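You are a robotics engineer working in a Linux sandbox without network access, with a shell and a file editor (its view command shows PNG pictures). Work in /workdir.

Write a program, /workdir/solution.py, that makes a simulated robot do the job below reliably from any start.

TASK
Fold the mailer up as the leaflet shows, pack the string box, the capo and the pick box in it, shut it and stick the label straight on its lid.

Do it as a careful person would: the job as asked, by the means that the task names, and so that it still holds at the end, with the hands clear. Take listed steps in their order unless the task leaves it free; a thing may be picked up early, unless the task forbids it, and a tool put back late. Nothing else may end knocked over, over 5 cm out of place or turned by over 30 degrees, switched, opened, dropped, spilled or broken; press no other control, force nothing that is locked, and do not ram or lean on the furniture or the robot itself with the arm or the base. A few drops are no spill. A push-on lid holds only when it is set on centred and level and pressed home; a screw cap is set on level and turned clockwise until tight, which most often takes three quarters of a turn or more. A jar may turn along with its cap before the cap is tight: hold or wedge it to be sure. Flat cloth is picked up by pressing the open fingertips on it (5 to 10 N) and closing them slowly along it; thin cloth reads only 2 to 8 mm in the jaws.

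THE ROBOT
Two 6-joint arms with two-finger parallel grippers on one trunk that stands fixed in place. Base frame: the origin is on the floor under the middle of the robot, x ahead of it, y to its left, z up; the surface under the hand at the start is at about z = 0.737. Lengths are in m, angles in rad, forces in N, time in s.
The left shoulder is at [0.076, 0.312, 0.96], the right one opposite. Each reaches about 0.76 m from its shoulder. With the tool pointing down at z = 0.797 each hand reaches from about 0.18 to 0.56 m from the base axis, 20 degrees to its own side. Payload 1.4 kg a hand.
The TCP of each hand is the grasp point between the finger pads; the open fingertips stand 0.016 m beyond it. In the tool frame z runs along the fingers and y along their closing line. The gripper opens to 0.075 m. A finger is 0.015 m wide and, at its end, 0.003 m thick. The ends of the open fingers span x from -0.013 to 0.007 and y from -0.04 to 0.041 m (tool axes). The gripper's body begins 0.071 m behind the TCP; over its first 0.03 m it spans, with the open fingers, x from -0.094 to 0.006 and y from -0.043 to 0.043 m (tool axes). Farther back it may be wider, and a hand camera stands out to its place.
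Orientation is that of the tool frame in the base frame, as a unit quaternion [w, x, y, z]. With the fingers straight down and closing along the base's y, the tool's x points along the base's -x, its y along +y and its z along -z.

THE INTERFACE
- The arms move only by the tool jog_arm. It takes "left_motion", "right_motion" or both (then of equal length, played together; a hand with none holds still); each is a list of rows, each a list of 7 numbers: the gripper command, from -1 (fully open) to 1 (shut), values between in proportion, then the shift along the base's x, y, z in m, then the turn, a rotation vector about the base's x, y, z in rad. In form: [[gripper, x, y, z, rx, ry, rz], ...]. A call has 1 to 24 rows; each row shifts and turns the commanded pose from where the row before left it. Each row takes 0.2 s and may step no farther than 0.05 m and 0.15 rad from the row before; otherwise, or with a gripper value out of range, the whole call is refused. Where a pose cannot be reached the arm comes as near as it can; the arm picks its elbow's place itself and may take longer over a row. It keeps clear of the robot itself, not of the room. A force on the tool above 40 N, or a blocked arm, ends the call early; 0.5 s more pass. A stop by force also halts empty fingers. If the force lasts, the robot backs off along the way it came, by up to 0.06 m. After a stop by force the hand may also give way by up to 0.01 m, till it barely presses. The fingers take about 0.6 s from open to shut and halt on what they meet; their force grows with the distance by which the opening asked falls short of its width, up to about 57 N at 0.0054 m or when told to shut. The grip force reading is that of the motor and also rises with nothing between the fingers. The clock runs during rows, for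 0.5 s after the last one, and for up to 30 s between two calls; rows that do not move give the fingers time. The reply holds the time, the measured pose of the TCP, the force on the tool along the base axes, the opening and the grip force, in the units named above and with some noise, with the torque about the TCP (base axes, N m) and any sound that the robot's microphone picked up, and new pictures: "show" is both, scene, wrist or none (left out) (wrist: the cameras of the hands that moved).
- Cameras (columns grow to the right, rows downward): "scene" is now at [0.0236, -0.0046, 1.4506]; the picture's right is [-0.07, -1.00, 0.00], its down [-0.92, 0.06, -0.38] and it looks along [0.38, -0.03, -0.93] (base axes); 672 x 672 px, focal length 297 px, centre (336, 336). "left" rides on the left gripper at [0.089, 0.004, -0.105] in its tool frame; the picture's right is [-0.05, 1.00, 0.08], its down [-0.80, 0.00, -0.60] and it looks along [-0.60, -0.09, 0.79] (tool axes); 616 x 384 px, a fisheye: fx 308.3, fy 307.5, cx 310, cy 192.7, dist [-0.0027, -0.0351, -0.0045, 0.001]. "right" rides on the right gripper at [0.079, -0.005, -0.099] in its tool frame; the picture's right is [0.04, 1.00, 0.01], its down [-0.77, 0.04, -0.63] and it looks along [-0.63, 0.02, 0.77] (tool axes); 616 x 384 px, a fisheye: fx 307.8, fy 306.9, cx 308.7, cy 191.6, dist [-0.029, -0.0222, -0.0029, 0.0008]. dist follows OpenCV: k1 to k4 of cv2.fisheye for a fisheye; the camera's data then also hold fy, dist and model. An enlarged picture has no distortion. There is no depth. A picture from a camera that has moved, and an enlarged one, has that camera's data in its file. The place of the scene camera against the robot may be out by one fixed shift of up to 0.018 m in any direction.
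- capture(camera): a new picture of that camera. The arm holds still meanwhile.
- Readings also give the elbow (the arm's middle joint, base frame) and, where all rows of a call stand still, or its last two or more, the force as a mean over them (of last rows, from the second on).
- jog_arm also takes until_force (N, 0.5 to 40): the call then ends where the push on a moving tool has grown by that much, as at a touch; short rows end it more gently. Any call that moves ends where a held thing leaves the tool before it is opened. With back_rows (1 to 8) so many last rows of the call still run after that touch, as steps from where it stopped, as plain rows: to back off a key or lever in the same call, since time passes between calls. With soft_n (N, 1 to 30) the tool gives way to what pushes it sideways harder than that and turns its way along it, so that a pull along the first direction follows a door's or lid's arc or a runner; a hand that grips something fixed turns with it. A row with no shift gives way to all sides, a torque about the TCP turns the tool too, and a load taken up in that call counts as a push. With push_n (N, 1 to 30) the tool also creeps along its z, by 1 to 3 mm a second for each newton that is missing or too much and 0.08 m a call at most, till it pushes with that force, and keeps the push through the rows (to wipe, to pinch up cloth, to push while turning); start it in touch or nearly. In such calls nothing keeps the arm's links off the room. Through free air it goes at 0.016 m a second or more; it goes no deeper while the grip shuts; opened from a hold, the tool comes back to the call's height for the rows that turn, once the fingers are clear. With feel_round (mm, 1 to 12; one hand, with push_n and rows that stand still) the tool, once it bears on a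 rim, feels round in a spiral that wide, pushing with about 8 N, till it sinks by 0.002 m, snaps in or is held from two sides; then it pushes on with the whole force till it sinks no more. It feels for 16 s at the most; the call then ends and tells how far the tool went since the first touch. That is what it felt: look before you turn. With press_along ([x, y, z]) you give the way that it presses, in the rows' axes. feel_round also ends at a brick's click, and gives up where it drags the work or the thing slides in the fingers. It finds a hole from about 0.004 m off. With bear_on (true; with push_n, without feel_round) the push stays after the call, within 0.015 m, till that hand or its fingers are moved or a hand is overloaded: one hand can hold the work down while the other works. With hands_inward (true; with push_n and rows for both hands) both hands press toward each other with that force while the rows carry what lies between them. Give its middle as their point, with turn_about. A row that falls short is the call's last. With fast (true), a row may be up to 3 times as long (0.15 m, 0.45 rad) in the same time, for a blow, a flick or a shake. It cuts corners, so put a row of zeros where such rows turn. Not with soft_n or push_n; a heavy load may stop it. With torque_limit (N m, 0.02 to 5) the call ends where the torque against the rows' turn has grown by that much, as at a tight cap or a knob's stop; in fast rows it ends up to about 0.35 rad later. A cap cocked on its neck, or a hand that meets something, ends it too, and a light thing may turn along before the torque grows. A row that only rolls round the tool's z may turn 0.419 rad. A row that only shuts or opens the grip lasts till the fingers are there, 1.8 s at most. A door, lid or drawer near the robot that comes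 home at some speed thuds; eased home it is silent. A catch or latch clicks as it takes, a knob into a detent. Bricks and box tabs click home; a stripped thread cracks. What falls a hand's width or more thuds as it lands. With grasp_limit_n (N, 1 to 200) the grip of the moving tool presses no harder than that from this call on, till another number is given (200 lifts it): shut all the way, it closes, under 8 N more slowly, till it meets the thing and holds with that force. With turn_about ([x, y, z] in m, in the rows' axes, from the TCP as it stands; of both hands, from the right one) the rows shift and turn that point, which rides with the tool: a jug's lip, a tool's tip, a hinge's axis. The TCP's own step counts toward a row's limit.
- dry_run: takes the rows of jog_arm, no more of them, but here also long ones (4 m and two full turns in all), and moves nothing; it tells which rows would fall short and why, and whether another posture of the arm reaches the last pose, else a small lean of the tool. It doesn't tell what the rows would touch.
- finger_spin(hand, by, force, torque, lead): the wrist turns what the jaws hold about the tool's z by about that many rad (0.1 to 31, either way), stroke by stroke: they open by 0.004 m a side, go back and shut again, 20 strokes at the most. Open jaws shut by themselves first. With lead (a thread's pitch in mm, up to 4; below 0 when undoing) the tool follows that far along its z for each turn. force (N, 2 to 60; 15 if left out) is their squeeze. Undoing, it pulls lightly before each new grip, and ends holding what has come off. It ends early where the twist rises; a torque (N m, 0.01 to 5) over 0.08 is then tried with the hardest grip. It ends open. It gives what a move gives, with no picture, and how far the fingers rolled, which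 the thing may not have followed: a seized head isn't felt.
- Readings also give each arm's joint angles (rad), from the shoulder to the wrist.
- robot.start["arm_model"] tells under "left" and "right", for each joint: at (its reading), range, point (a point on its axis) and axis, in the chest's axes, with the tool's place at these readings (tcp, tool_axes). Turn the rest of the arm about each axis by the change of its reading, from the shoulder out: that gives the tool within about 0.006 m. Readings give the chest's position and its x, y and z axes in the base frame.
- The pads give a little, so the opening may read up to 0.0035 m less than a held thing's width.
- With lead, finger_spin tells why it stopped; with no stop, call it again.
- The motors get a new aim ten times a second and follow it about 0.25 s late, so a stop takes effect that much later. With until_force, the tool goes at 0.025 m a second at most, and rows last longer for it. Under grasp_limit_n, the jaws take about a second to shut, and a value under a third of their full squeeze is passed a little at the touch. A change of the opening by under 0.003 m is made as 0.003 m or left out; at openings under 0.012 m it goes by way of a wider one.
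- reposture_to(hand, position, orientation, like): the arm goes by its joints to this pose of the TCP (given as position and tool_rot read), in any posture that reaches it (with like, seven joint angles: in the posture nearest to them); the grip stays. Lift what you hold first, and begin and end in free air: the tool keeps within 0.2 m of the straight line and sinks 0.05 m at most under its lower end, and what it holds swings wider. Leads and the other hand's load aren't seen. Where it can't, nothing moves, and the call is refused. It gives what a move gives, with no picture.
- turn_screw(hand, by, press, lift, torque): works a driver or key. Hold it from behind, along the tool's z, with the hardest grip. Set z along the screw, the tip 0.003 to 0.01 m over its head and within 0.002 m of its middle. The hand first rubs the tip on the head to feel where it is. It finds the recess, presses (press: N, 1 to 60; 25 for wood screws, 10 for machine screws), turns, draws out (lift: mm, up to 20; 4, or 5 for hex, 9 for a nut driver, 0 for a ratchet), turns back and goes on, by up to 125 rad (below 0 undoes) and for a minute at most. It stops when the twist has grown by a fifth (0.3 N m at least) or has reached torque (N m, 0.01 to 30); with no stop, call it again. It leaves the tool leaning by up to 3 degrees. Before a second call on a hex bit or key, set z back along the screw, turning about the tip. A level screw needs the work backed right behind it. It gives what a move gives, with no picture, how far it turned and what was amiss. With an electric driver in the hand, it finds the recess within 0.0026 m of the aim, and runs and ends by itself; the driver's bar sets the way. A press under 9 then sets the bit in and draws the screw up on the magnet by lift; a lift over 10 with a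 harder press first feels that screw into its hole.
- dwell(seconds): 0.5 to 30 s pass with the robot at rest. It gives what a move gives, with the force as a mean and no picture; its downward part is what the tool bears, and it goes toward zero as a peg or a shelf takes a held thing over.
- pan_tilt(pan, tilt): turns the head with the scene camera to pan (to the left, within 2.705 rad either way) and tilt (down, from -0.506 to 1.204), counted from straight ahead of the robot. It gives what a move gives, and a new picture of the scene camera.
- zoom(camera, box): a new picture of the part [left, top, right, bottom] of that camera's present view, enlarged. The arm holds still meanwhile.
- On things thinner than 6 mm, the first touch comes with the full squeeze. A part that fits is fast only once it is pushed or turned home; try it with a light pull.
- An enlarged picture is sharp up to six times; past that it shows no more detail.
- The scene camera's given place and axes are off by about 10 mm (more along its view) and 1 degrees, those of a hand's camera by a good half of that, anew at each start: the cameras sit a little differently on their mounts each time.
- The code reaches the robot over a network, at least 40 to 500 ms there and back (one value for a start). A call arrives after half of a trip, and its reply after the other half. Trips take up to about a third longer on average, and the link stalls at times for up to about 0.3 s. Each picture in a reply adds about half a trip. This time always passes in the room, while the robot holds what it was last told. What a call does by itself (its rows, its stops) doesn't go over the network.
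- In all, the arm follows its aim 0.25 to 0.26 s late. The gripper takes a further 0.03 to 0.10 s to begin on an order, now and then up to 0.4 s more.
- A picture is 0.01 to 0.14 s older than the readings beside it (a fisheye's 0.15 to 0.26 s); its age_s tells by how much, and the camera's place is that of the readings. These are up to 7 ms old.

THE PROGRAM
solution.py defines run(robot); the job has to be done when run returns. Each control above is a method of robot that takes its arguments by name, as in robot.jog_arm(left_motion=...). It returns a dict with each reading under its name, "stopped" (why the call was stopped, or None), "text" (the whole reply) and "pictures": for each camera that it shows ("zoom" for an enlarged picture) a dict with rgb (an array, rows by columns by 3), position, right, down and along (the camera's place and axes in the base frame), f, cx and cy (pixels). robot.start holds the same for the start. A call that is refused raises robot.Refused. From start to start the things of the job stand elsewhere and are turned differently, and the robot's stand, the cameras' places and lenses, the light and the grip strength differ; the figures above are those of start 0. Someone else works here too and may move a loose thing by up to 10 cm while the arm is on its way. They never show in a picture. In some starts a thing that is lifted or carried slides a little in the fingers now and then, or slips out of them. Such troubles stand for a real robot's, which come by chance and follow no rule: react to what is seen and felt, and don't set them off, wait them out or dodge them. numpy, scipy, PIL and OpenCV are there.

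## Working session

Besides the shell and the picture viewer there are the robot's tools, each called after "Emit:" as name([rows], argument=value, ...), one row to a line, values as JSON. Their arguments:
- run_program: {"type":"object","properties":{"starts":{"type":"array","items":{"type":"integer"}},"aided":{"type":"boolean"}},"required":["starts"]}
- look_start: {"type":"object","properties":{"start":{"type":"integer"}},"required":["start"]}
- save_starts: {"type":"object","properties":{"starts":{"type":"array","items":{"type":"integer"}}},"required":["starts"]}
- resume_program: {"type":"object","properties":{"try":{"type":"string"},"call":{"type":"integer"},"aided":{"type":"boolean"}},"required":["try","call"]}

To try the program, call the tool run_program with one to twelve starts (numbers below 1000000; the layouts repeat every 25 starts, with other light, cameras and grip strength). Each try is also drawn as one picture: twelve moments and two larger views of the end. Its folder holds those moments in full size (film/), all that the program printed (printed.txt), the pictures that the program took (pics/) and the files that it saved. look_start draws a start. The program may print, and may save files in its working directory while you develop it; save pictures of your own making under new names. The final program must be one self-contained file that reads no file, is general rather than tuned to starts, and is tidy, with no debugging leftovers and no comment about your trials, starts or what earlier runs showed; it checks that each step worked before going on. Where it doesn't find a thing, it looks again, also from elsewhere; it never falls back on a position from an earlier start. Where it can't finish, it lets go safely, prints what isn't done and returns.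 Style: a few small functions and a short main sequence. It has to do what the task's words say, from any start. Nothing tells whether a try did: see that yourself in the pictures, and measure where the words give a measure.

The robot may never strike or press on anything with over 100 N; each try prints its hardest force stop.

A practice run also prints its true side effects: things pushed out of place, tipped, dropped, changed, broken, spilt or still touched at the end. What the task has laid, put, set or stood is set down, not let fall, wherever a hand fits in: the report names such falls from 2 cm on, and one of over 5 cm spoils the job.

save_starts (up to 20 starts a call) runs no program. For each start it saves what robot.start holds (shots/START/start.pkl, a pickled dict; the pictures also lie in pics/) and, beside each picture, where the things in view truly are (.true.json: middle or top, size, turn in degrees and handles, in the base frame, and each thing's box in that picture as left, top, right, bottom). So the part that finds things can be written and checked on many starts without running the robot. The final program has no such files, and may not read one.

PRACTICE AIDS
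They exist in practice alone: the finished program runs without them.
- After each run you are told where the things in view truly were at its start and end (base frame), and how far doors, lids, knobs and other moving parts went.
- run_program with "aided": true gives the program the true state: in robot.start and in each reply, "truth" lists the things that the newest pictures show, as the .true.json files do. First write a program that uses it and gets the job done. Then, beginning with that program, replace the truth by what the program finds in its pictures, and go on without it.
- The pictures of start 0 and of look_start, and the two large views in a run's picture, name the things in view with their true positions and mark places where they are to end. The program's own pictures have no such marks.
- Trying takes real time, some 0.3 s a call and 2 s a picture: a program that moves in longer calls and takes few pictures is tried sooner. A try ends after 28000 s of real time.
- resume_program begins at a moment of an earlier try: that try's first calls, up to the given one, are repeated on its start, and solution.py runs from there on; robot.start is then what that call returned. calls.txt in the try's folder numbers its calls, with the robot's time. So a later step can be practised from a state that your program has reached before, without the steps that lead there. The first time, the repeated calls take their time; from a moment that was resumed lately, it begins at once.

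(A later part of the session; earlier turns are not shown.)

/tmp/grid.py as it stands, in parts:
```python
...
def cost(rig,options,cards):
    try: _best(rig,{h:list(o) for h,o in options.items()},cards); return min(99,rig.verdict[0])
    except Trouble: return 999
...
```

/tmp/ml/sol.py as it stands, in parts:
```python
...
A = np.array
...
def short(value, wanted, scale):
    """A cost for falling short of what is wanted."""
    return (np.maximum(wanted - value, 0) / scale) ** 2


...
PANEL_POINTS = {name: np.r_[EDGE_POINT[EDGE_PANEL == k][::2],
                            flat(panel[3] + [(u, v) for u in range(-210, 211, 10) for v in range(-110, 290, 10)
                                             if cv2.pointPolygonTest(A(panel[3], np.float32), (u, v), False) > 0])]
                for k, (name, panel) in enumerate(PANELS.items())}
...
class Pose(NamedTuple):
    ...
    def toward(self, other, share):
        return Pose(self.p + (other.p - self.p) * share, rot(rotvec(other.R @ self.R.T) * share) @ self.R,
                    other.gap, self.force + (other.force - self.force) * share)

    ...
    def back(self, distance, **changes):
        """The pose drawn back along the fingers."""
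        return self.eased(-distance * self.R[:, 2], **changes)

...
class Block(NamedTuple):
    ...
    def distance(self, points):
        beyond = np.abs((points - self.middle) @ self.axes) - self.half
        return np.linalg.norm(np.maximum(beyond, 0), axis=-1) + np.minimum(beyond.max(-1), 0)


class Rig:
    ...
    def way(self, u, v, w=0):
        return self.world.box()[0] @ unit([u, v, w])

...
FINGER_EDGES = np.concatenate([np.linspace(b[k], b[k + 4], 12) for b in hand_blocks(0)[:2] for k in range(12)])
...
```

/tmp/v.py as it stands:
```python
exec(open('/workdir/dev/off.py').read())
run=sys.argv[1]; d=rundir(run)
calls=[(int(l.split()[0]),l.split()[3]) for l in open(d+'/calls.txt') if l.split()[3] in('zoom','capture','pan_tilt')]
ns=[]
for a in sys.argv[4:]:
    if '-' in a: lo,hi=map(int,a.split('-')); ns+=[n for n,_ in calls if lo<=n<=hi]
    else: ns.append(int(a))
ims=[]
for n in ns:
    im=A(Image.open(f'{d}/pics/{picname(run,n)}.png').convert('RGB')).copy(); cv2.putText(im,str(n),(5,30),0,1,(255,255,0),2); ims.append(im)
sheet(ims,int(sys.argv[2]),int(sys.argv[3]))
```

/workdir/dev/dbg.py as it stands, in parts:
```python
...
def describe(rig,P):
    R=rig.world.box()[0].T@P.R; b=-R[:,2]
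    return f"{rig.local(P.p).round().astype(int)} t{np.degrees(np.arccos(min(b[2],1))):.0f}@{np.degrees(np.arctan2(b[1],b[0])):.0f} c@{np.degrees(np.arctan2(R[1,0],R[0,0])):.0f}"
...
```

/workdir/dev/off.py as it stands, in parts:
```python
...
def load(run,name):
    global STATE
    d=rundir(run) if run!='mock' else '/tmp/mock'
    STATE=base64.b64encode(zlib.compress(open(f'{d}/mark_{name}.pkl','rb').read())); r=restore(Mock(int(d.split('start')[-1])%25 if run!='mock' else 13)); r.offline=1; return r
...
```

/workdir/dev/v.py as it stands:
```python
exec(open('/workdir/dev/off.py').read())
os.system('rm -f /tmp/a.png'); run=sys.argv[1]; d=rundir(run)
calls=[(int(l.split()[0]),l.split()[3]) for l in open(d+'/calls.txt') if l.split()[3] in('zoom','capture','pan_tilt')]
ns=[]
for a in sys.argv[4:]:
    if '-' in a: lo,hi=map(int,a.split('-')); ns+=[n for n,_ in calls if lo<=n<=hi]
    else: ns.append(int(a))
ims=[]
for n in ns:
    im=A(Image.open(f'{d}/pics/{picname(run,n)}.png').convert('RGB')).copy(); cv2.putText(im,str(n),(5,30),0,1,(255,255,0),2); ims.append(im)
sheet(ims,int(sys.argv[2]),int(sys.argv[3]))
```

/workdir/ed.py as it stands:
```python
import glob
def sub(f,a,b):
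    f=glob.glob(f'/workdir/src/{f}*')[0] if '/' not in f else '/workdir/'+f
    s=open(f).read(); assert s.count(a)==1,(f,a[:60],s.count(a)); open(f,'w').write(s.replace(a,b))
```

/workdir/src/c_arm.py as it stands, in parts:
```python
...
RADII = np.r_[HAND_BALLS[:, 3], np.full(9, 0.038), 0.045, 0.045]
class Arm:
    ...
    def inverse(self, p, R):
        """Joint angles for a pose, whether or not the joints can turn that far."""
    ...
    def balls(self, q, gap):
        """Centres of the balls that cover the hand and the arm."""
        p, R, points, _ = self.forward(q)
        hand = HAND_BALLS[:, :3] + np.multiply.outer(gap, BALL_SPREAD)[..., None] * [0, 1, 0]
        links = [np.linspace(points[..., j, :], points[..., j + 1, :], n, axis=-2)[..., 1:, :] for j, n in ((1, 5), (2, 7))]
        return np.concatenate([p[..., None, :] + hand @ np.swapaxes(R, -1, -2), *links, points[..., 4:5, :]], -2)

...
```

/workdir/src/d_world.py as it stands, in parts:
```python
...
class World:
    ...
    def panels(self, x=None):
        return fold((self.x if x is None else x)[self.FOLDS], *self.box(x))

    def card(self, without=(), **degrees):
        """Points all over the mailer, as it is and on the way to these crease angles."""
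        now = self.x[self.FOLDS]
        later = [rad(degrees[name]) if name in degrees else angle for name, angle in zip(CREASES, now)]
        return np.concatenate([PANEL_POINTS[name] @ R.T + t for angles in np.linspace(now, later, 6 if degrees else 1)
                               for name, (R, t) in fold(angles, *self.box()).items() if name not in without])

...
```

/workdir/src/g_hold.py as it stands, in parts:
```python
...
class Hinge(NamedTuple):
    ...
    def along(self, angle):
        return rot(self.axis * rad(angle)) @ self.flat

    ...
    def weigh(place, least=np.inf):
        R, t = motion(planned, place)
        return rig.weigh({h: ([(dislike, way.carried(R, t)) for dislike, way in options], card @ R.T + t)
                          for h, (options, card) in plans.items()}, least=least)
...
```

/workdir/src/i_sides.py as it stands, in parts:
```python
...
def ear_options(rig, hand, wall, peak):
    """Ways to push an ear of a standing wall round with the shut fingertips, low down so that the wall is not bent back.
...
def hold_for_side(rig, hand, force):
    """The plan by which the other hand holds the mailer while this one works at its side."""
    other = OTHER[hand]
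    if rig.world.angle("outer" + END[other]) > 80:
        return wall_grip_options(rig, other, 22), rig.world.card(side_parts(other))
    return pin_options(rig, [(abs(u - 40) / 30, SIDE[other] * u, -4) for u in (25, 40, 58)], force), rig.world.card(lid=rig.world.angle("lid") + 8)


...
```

```bash
cd /workdir; cat runs/107_start13/trace.txt | sed 's/  */ /g' | cut -c1-150; python3 dev/v.py 107_start13 3 450 246-300
```

```text
236 plan 0 0s l[-145 97 66] t16@-180 c@-59 | r[40 -4 21] t30@-68 c@-101
243 see left 0.60 n 97 [ 0.5 -0.2 -0.3] err [0 0 0]
243 83.34462000824286 -2.1134034989569397
244 [-145 97 66] t16@180 c@-59 e [-0. -0. -1.] -3.2 82.5 1.4 err [0 0 0]
247 [-137 97 37] t16@180 c@-59 e [ 2. -1. -3.] -3.2 82.5 1.4 err [0 0 0]
250 [-129 97 8] t16@180 c@-59 e [ 0. -1. -2.] -3.2 82.5 1.4 err [0 0 0]
253 [-139 77 10] t16@180 c@-59 e [-1. 0. 3.] 2.9 82.5 1.4 err [0 0 0]
256 [-139 56 13] t24@-160 c@-59 e [-0. -3. 2.] 20.6 82.5 1.4 err [0 0 0]
259 [-133 41 15] t24@-140 c@-57 e [ 3. -4. 1.] 37.4 84.7 1.4 err [0 0 0]
262 [-124 29 16] t24@-120 c@-55 e [ 3. -4. 1.] 57.2 86.6 1.4 err [0 0 0]
263 [-103 20 17] t32@-120 c@-73 e [20. -8. 5.] 60.5 92.5 2.9 err [-1 0 0]
264 [-85 21 17] t32@-120 c@-73 e [ 31. -12. 6.] 61.8 92.5 14.3 err [-8 5 5]
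265 [-72 26 16] t40@-120 c@-92 e [10. -2. 4.] 31.7 91.0 102.0 err [-12 8 7]
266 [-60 38 15] t48@-120 c@-116 e [ 2. -4. -3.] 31.7 78.8 60.4 err [-12 8 7]
267 [-53 51 13] t48@-120 c@-116 e [-0. -1. -2.] 31.7 78.8 58.5 err [-12 8 7]
```

View /tmp/a.png

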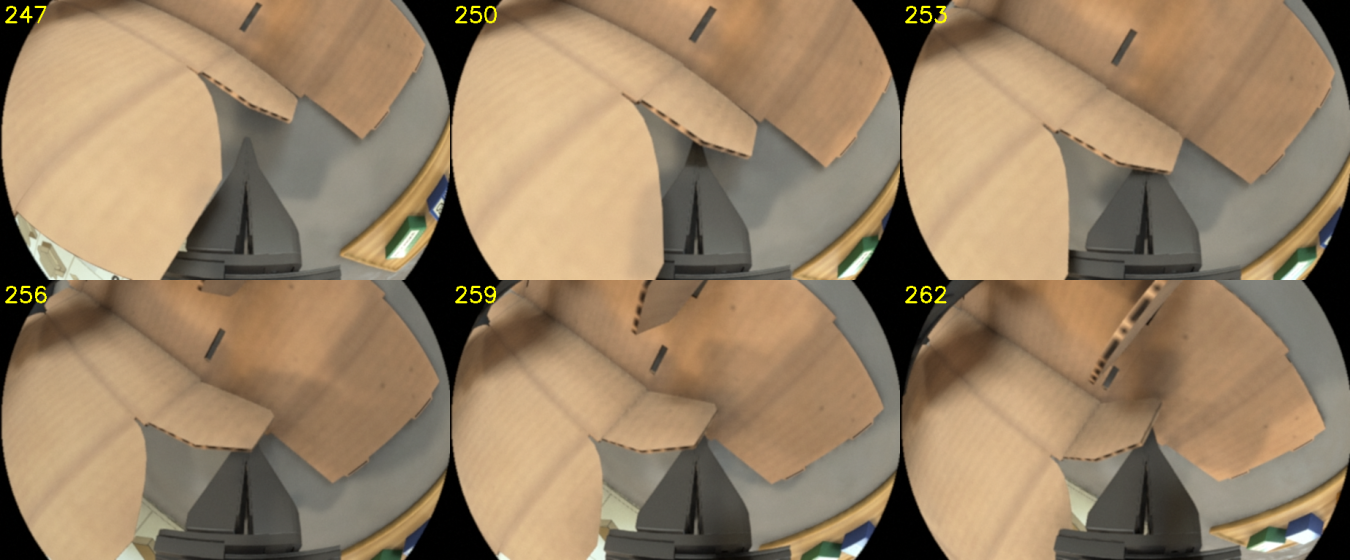

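```bash
cd /workdir; cat > /tmp/t.py <<'E'
exec(open('/workdir/dev/off.py').read())
print=builtins.print
rig=load('102_start13',236); w=rig.world; card=w.card(['bearL'])
c,ways=rig.weigh({LEFT:(list(ear_options(rig,LEFT,'back',170)),card),RIGHT:hold_for_side(rig,LEFT,16)}); way=ways[LEFT].push
R,t=w.panels()['wingL']; X=PANEL_POINTS['wingL']@R.T+t; arm=rig.arms[LEFT]
for k in range(4,9):
  for s in (0,.5):
    p=way[k].toward(way[k+1],s); L=(X-p.p)@p.R*1000; b=Block(A([-42,0,-98.5]),np.eye(3),A([51,45,13.5])); d=b.distance(L)
    B=arm.balls(arm.inverse(p.p,p.R),0); D=cKDTree(X).query(B)[0]-RADII
    print(describe(rig,p),'block %.0f'%d.min(),L[d.argmin()].round(),'balls %.0f'%(D.min()*1000),D.argmin())
E
python3 /tmp/t.py; python3 - <<'E'
import glob
from PIL import Image
fs=sorted(glob.glob('/workdir/runs/107_start13/film/*')); print(len(fs),Image.open(fs[0]).size,[f.split('/')[-1] for f in fs])
E
```

```text
[-139   56   13] t24@-160 c@-59 block 6 [ -1. -51. -84.] balls 6 18
[-136   49   14] t24@-150 c@-58 block 8 [-16. -53. -82.] balls 7 18
[-133   41   15] t24@-140 c@-57 block 11 [-31. -54. -78.] balls 11 20
[-129   35   15] t24@-130 c@-56 block 9 [-46. -54. -83.] balls 7 20
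[-124   29   16] t24@-120 c@-55 block 8 [-59. -50. -80.] balls 8 22
[-114   25   16] t28@-119 c@-64 block -3 [-85. -42. -89.] balls -3 22
[-103   20   17] t32@-120 c@-73 block 7 [-98. -45. -80.] balls 8 22
[-94  21  17] t32@-120 c@-73 block 7 [-98. -45. -80.] balls 8 22
[-85  21  17] t32@-120 c@-73 block 7 [-98. -46. -80.] balls 8 22
[-78  24  17] t36@-119 c@-82 block 13 [-104.   20.  -79.] balls 12 23
12 (640, 400) ['00_0s.png', '01_26s.png', '02_46s.png', '03_72s.png', '04_100s.png', '05_137s.png', '06_167s.png', '07_212s.png', '08_263s.png', '09_331s.png', '10_388s.png', '11_471s.png']
```

```bash
cd /workdir; python3 - <<'E'
from ed import sub
sub('e_','''        near = (cKDTree(card).query(centres[fit, :, first:], distance_upper_bound=0.06 + tips)[0] - radii[first:]).min(2)
        cost[fit] = (short(near, 0.001, 0.0015) + short(near, 0.008, 0.005) + short(near, 0.035, 0.025) * (tips > 0)).sum(1)
''','''        near = cKDTree(card).query(centres[fit, :, first:], distance_upper_bound=0.065 + tips)[0] - radii[first:]
        cost[fit] = (short(near, 0.001, 0.0015) + short(near, LEEWAY[first:], 0.007) + short(near, 0.035, 0.025) * (tips > 0)).max(2).sum(1)
''')
sub('c_','''0.045, 0.045]
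''','''0.045, 0.045]
LEEWAY = np.minimum(RADII + 0.003, 0.022)      # the room that each ball should have
''')
sub('i_',"rig.world.card([name])\n","rig.world.card([name], **{wall: 92})\n")
sub('i_',"peak, 10))","peak, 14))")
sub('i_',"chains[j][-2:-4:-1]] + [chains[j][-3].back(0.06)]","chains[j][-2:-5:-1]] + [chains[j][-4].back(0.06)]")
sub('i_',"dislike / 3,","dislike / 4,")
sub('i_',"turning = 5 *","turning = 8 *")
sub('i_',"range(-40, 121, 20))","range(-80, 121, 20))")
E
cat > /tmp/t.py <<'E'
exec(open('/workdir/dev/off.py').read())
print=builtins.print
rig=load('102_start13',236); w=rig.world; card=w.card(['bearL']); t=time.time()
c,ways=rig.weigh({LEFT:(list(ear_options(rig,LEFT,'back',170)),card),RIGHT:hold_for_side(rig,LEFT,16)}); way=ways[LEFT]; print(c,time.time()-t,describe(rig,ways[RIGHT][0]))
arm=rig.arms[LEFT]; T=cKDTree(w.card(['bearL'],back=92))
for k in range(len(way)-1):
    D=[(T.query(arm.balls(arm.inverse(p.p,p.R),0))[0]-RADII)[2:] for s in (0,.5) for p in [way[k].toward(way[k+1],s)]]
    print(describe(rig,way[k]),['%.0f/%d'%(d.min()*1000,d.argmin()+2) for d in D])
E
python3 /tmp/t.py
```

```text
15.00861891139915 1.4559619426727295 [58 -4 21] t43@-38 c@-105
[-145  112   49] t40@-140 c@-56 ['28/18', '25/18']
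[-130  124   26] t40@-140 c@-56 ['24/18', '25/18']
[-116  137    3] t40@-140 c@-56 ['20/27', '26/18']
[-134  119    5] t40@-140 c@-56 ['26/18', '24/18']
[-145   95    8] t40@-140 c@-56 ['25/2', '17/2']
[-145   67   11] t40@-140 c@-56 ['16/2', '17/2']
[-142   52   13] t40@-120 c@-52 ['18/2', '19/2']
[-134   38   15] t40@-120 c@-52 ['20/2', '21/2']
[-121   27   16] t40@-120 c@-52 ['21/2', '20/2']
[-107   21   17] t48@-120 c@-49 ['20/2', '13/7']
[-93  20  17] t48@-120 c@-66 ['6/7', '1/7']
[-83  21  17] t40@-100 c@-97 ['4/6', '5/6']
[-77  23  17] t40@-100 c@-122 ['7/6', '7/12']
[-64  33  15] t48@-120 c@-145 ['6/13', '12/12']
[-58  41  14] t48@-100 c@-149 ['13/18', '9/23']
[-53  52  13] t40@-100 c@-164 ['4/23', '9/23']
[-58  41  19] t48@-100 c@-149 ['15/18', '15/12']
[-64  33  20] t48@-120 c@-145 ['9/13', '11/13']
[-77  23  22] t40@-100 c@-122 ['7/6', '6/2']
```

```bash
cd /workdir; python3 - <<'E'
from ed import sub
sub('i_',"range(8, 49, 8)","range(8, 65, 8)")
sub('i_',"""        overhang = ((ear.along(angle + 90) + upward / 12) @ leans @ FINGER_EDGES.T).max(1)
        dislike = 2 * (1 + leans[:, 2, 2]) + short(-overhang, -0.009, 0.003) * (angle > 140)
""","""        overhang = (ear.along(angle + 90) @ leans @ FINGER_EDGES[FINGER_EDGES[:, 2] > -0.045].T).max(1)
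        dislike = 2 * (1 + leans[:, 2, 2]) + short(-overhang, -0.006, 0.003 if angle > 140 else 0.007)
""")
E
python3 /tmp/t.py; for s in 3 12 16; do ./tr 102_start$s | grep -A3 'ear in' | grep 'peak\|done' | cut -c1-60 | sed 's/err [^]]*]//' | tr '\n' '|'; echo; done
```

```text
15.481702520579482 1.8572068214416504 [58 -4 21] t43@-38 c@-105
[-161   97   59] t32@-180 c@-96 ['39/18', '32/18']
[-145   97   33] t32@-180 c@-96 ['27/18', '22/18']
[-129   97    8] t32@-180 c@-96 ['18/18', '23/18']
[-137   73   11] t40@160 c@-100 ['20/2', '18/2']
[-139   62   12] t40@160 c@-100 ['17/2', '18/2']
[-137   51   13] t40@-180 c@-96 ['18/2', '18/2']
[-133   41   15] t48@-160 c@-89 ['18/2', '17/2']
[-125   31   16] t56@-160 c@-86 ['17/2', '17/2']
[-115   25   16] t56@-140 c@-81 ['18/2', '18/2']
[-103   21   17] t56@-140 c@-104 ['19/2', '8/23']
[-94  20  17] t48@-140 c@-165 ['8/9', '5/9']
[-84  21  17] t40@-140 c@175 ['5/9', '4/13']
[-73  26  16] t40@-140 c@175 ['2/13', '4/13']
[-65  32  16] t32@-120 c@178 ['11/13', '18/13']
[-58  41  14] t32@-100 c@-179 ['19/23', '16/2']
[-53  53  13] t40@-100 c@180 ['12/2', '16/2']
[-58  41  19] t32@-100 c@-179 ['19/23', '20/38']
[-65  32  21] t32@-120 c@178 ['15/13', '9/13']
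[-73  26  21] t40@-140 c@175 ['6/13', '12/3']
245 peak back=83 bearL=-3 fearL=167 front=81|246 done F2/18 fearL=93|260 peak  back=78 bearL=157|261 done F2/20  bearL=87|275 peak fearR=169|276 done F22/2 fearR=94|289 done F11/12 back=76|330 done F2/11  |341 peak bearR=171|342 done F20/2 bearR=100 fearR=93|
272 done F30/11  bearL=-3|286 peak back=78 fearL=167 front=82|301 peak back=75 bearL=169|302 done F2/20 bearL=95|315 peak fearR=169|316 done F23/2 fearR=95 front=80|330 peak  back=84 bearR=26 fearR=102 wingR=|331 done F21/3  back=82 fearR=94 wingR=36|344 peak back=75 bearR=168|345 done F23/4 bearR=98|
242 peak  back=80 fearL=25 front=102 outerL=-4|243 done F13/20  fearL=4 front=84 outerL=0 top|257 peak bearL=-3 fearL=166 front=80|258 done F1/19 fearL=98 front=77|272 peak  back=81 bearL=33 fearL=110 wingL=9|273 done F3/21  fearL=97 front=67|287 peak back=74 bearL=172 wingL=11|288 done F2/18 bearL=100|301 peak fearR=168 front=76|302 done F19/3 fearR=94|314 done F13/11  |
```

```bash
cd /workdir && ls && wc -l src/*.py dev/dbg.py && cat src/m_main.py && cat dev/x42.py
```

```text
allmock
data
dev
ed.py
evall
m.py
mk.py
mo
mont.py
old
pics
runs
shots
solution.py
src
start0
tr
    74 src/a_geo.py
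    84 src/b_model.py
   154 src/c_arm.py
   360 src/d_world.py
   277 src/e_rig.py
   183 src/f_find.py
   262 src/g_hold.py
   173 src/h_walls.py
   137 src/i_sides.py
    84 src/j_pack.py
   132 src/k_lid.py
    85 src/l_label.py
    34 src/m_main.py
   215 dev/dbg.py
  2254 total
# ---------------------------------------------------------------- the job

def square_up(rig):
    """Turn the blank, if need be, so that its lid points away from the robot."""
    def is_square(_):
        look(rig)
        return np.cos(rig.world.place()[2] - FOR_WALLS[2]) > np.cos(rad(30))
    if not is_square(0):
        persist(rig, "turning the blank", lambda _: shift_mailer(rig, PLACES[place_dislikes(rig, FOR_WALLS).argmin()]), is_square)


def steps():
    yield "finding the things", get_bearings
    yield "turning the blank", square_up
    for wall in FORE:
        yield f"raising the {wall} wall", partial(raise_wall, wall=wall)
    for hand, wall in product(HANDS, FORE):
        yield f"folding the {hand} {wall} ear in", partial(fold_ear, hand=hand, wall=wall)
    for hand in HANDS:
        yield f"folding the {hand} side wall", partial(fold_side, hand=hand)
    for name in SLOT:
        yield f"packing the {name}", partial(pack, name=name)
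    yield "shutting the lid", shut_lid
    yield "sticking the label on", label_lid


def run(robot):
    rig, to_do = Rig(robot), list(steps())
    try:
        while to_do:
            to_do[0][1](rig)
            del to_do[0]
    except (Trouble, robot.Refused) as trouble:
        print(f"Stopped: {trouble}. Not done: {', '.join(what for what, _ in to_do)}.")
def run(robot):
    rig=restore(robot); world=rig.world; hand=LEFT; ear='bearL'
    way = set_to(rig, FOR_SIDES, hand, (ear_options(rig, hand, 'back', 170), world.card([ear])), hold_for_side(rig, hand, 16))
    print(world.angle('back'),world.angle(ear))
    for k,p in enumerate(way.push):
        rig.move({hand:[p]},step=.015)
        if 0<k<7: rig.view(hand)
        a=angles(); print(describe(rig,p),'e',((rig.goal[hand].p-rig.pose(hand)[0])@world.box()[0]*1000).round(),a.get('bearL'),a.get('back'),a.get('wingL'),box_error(rig))
```

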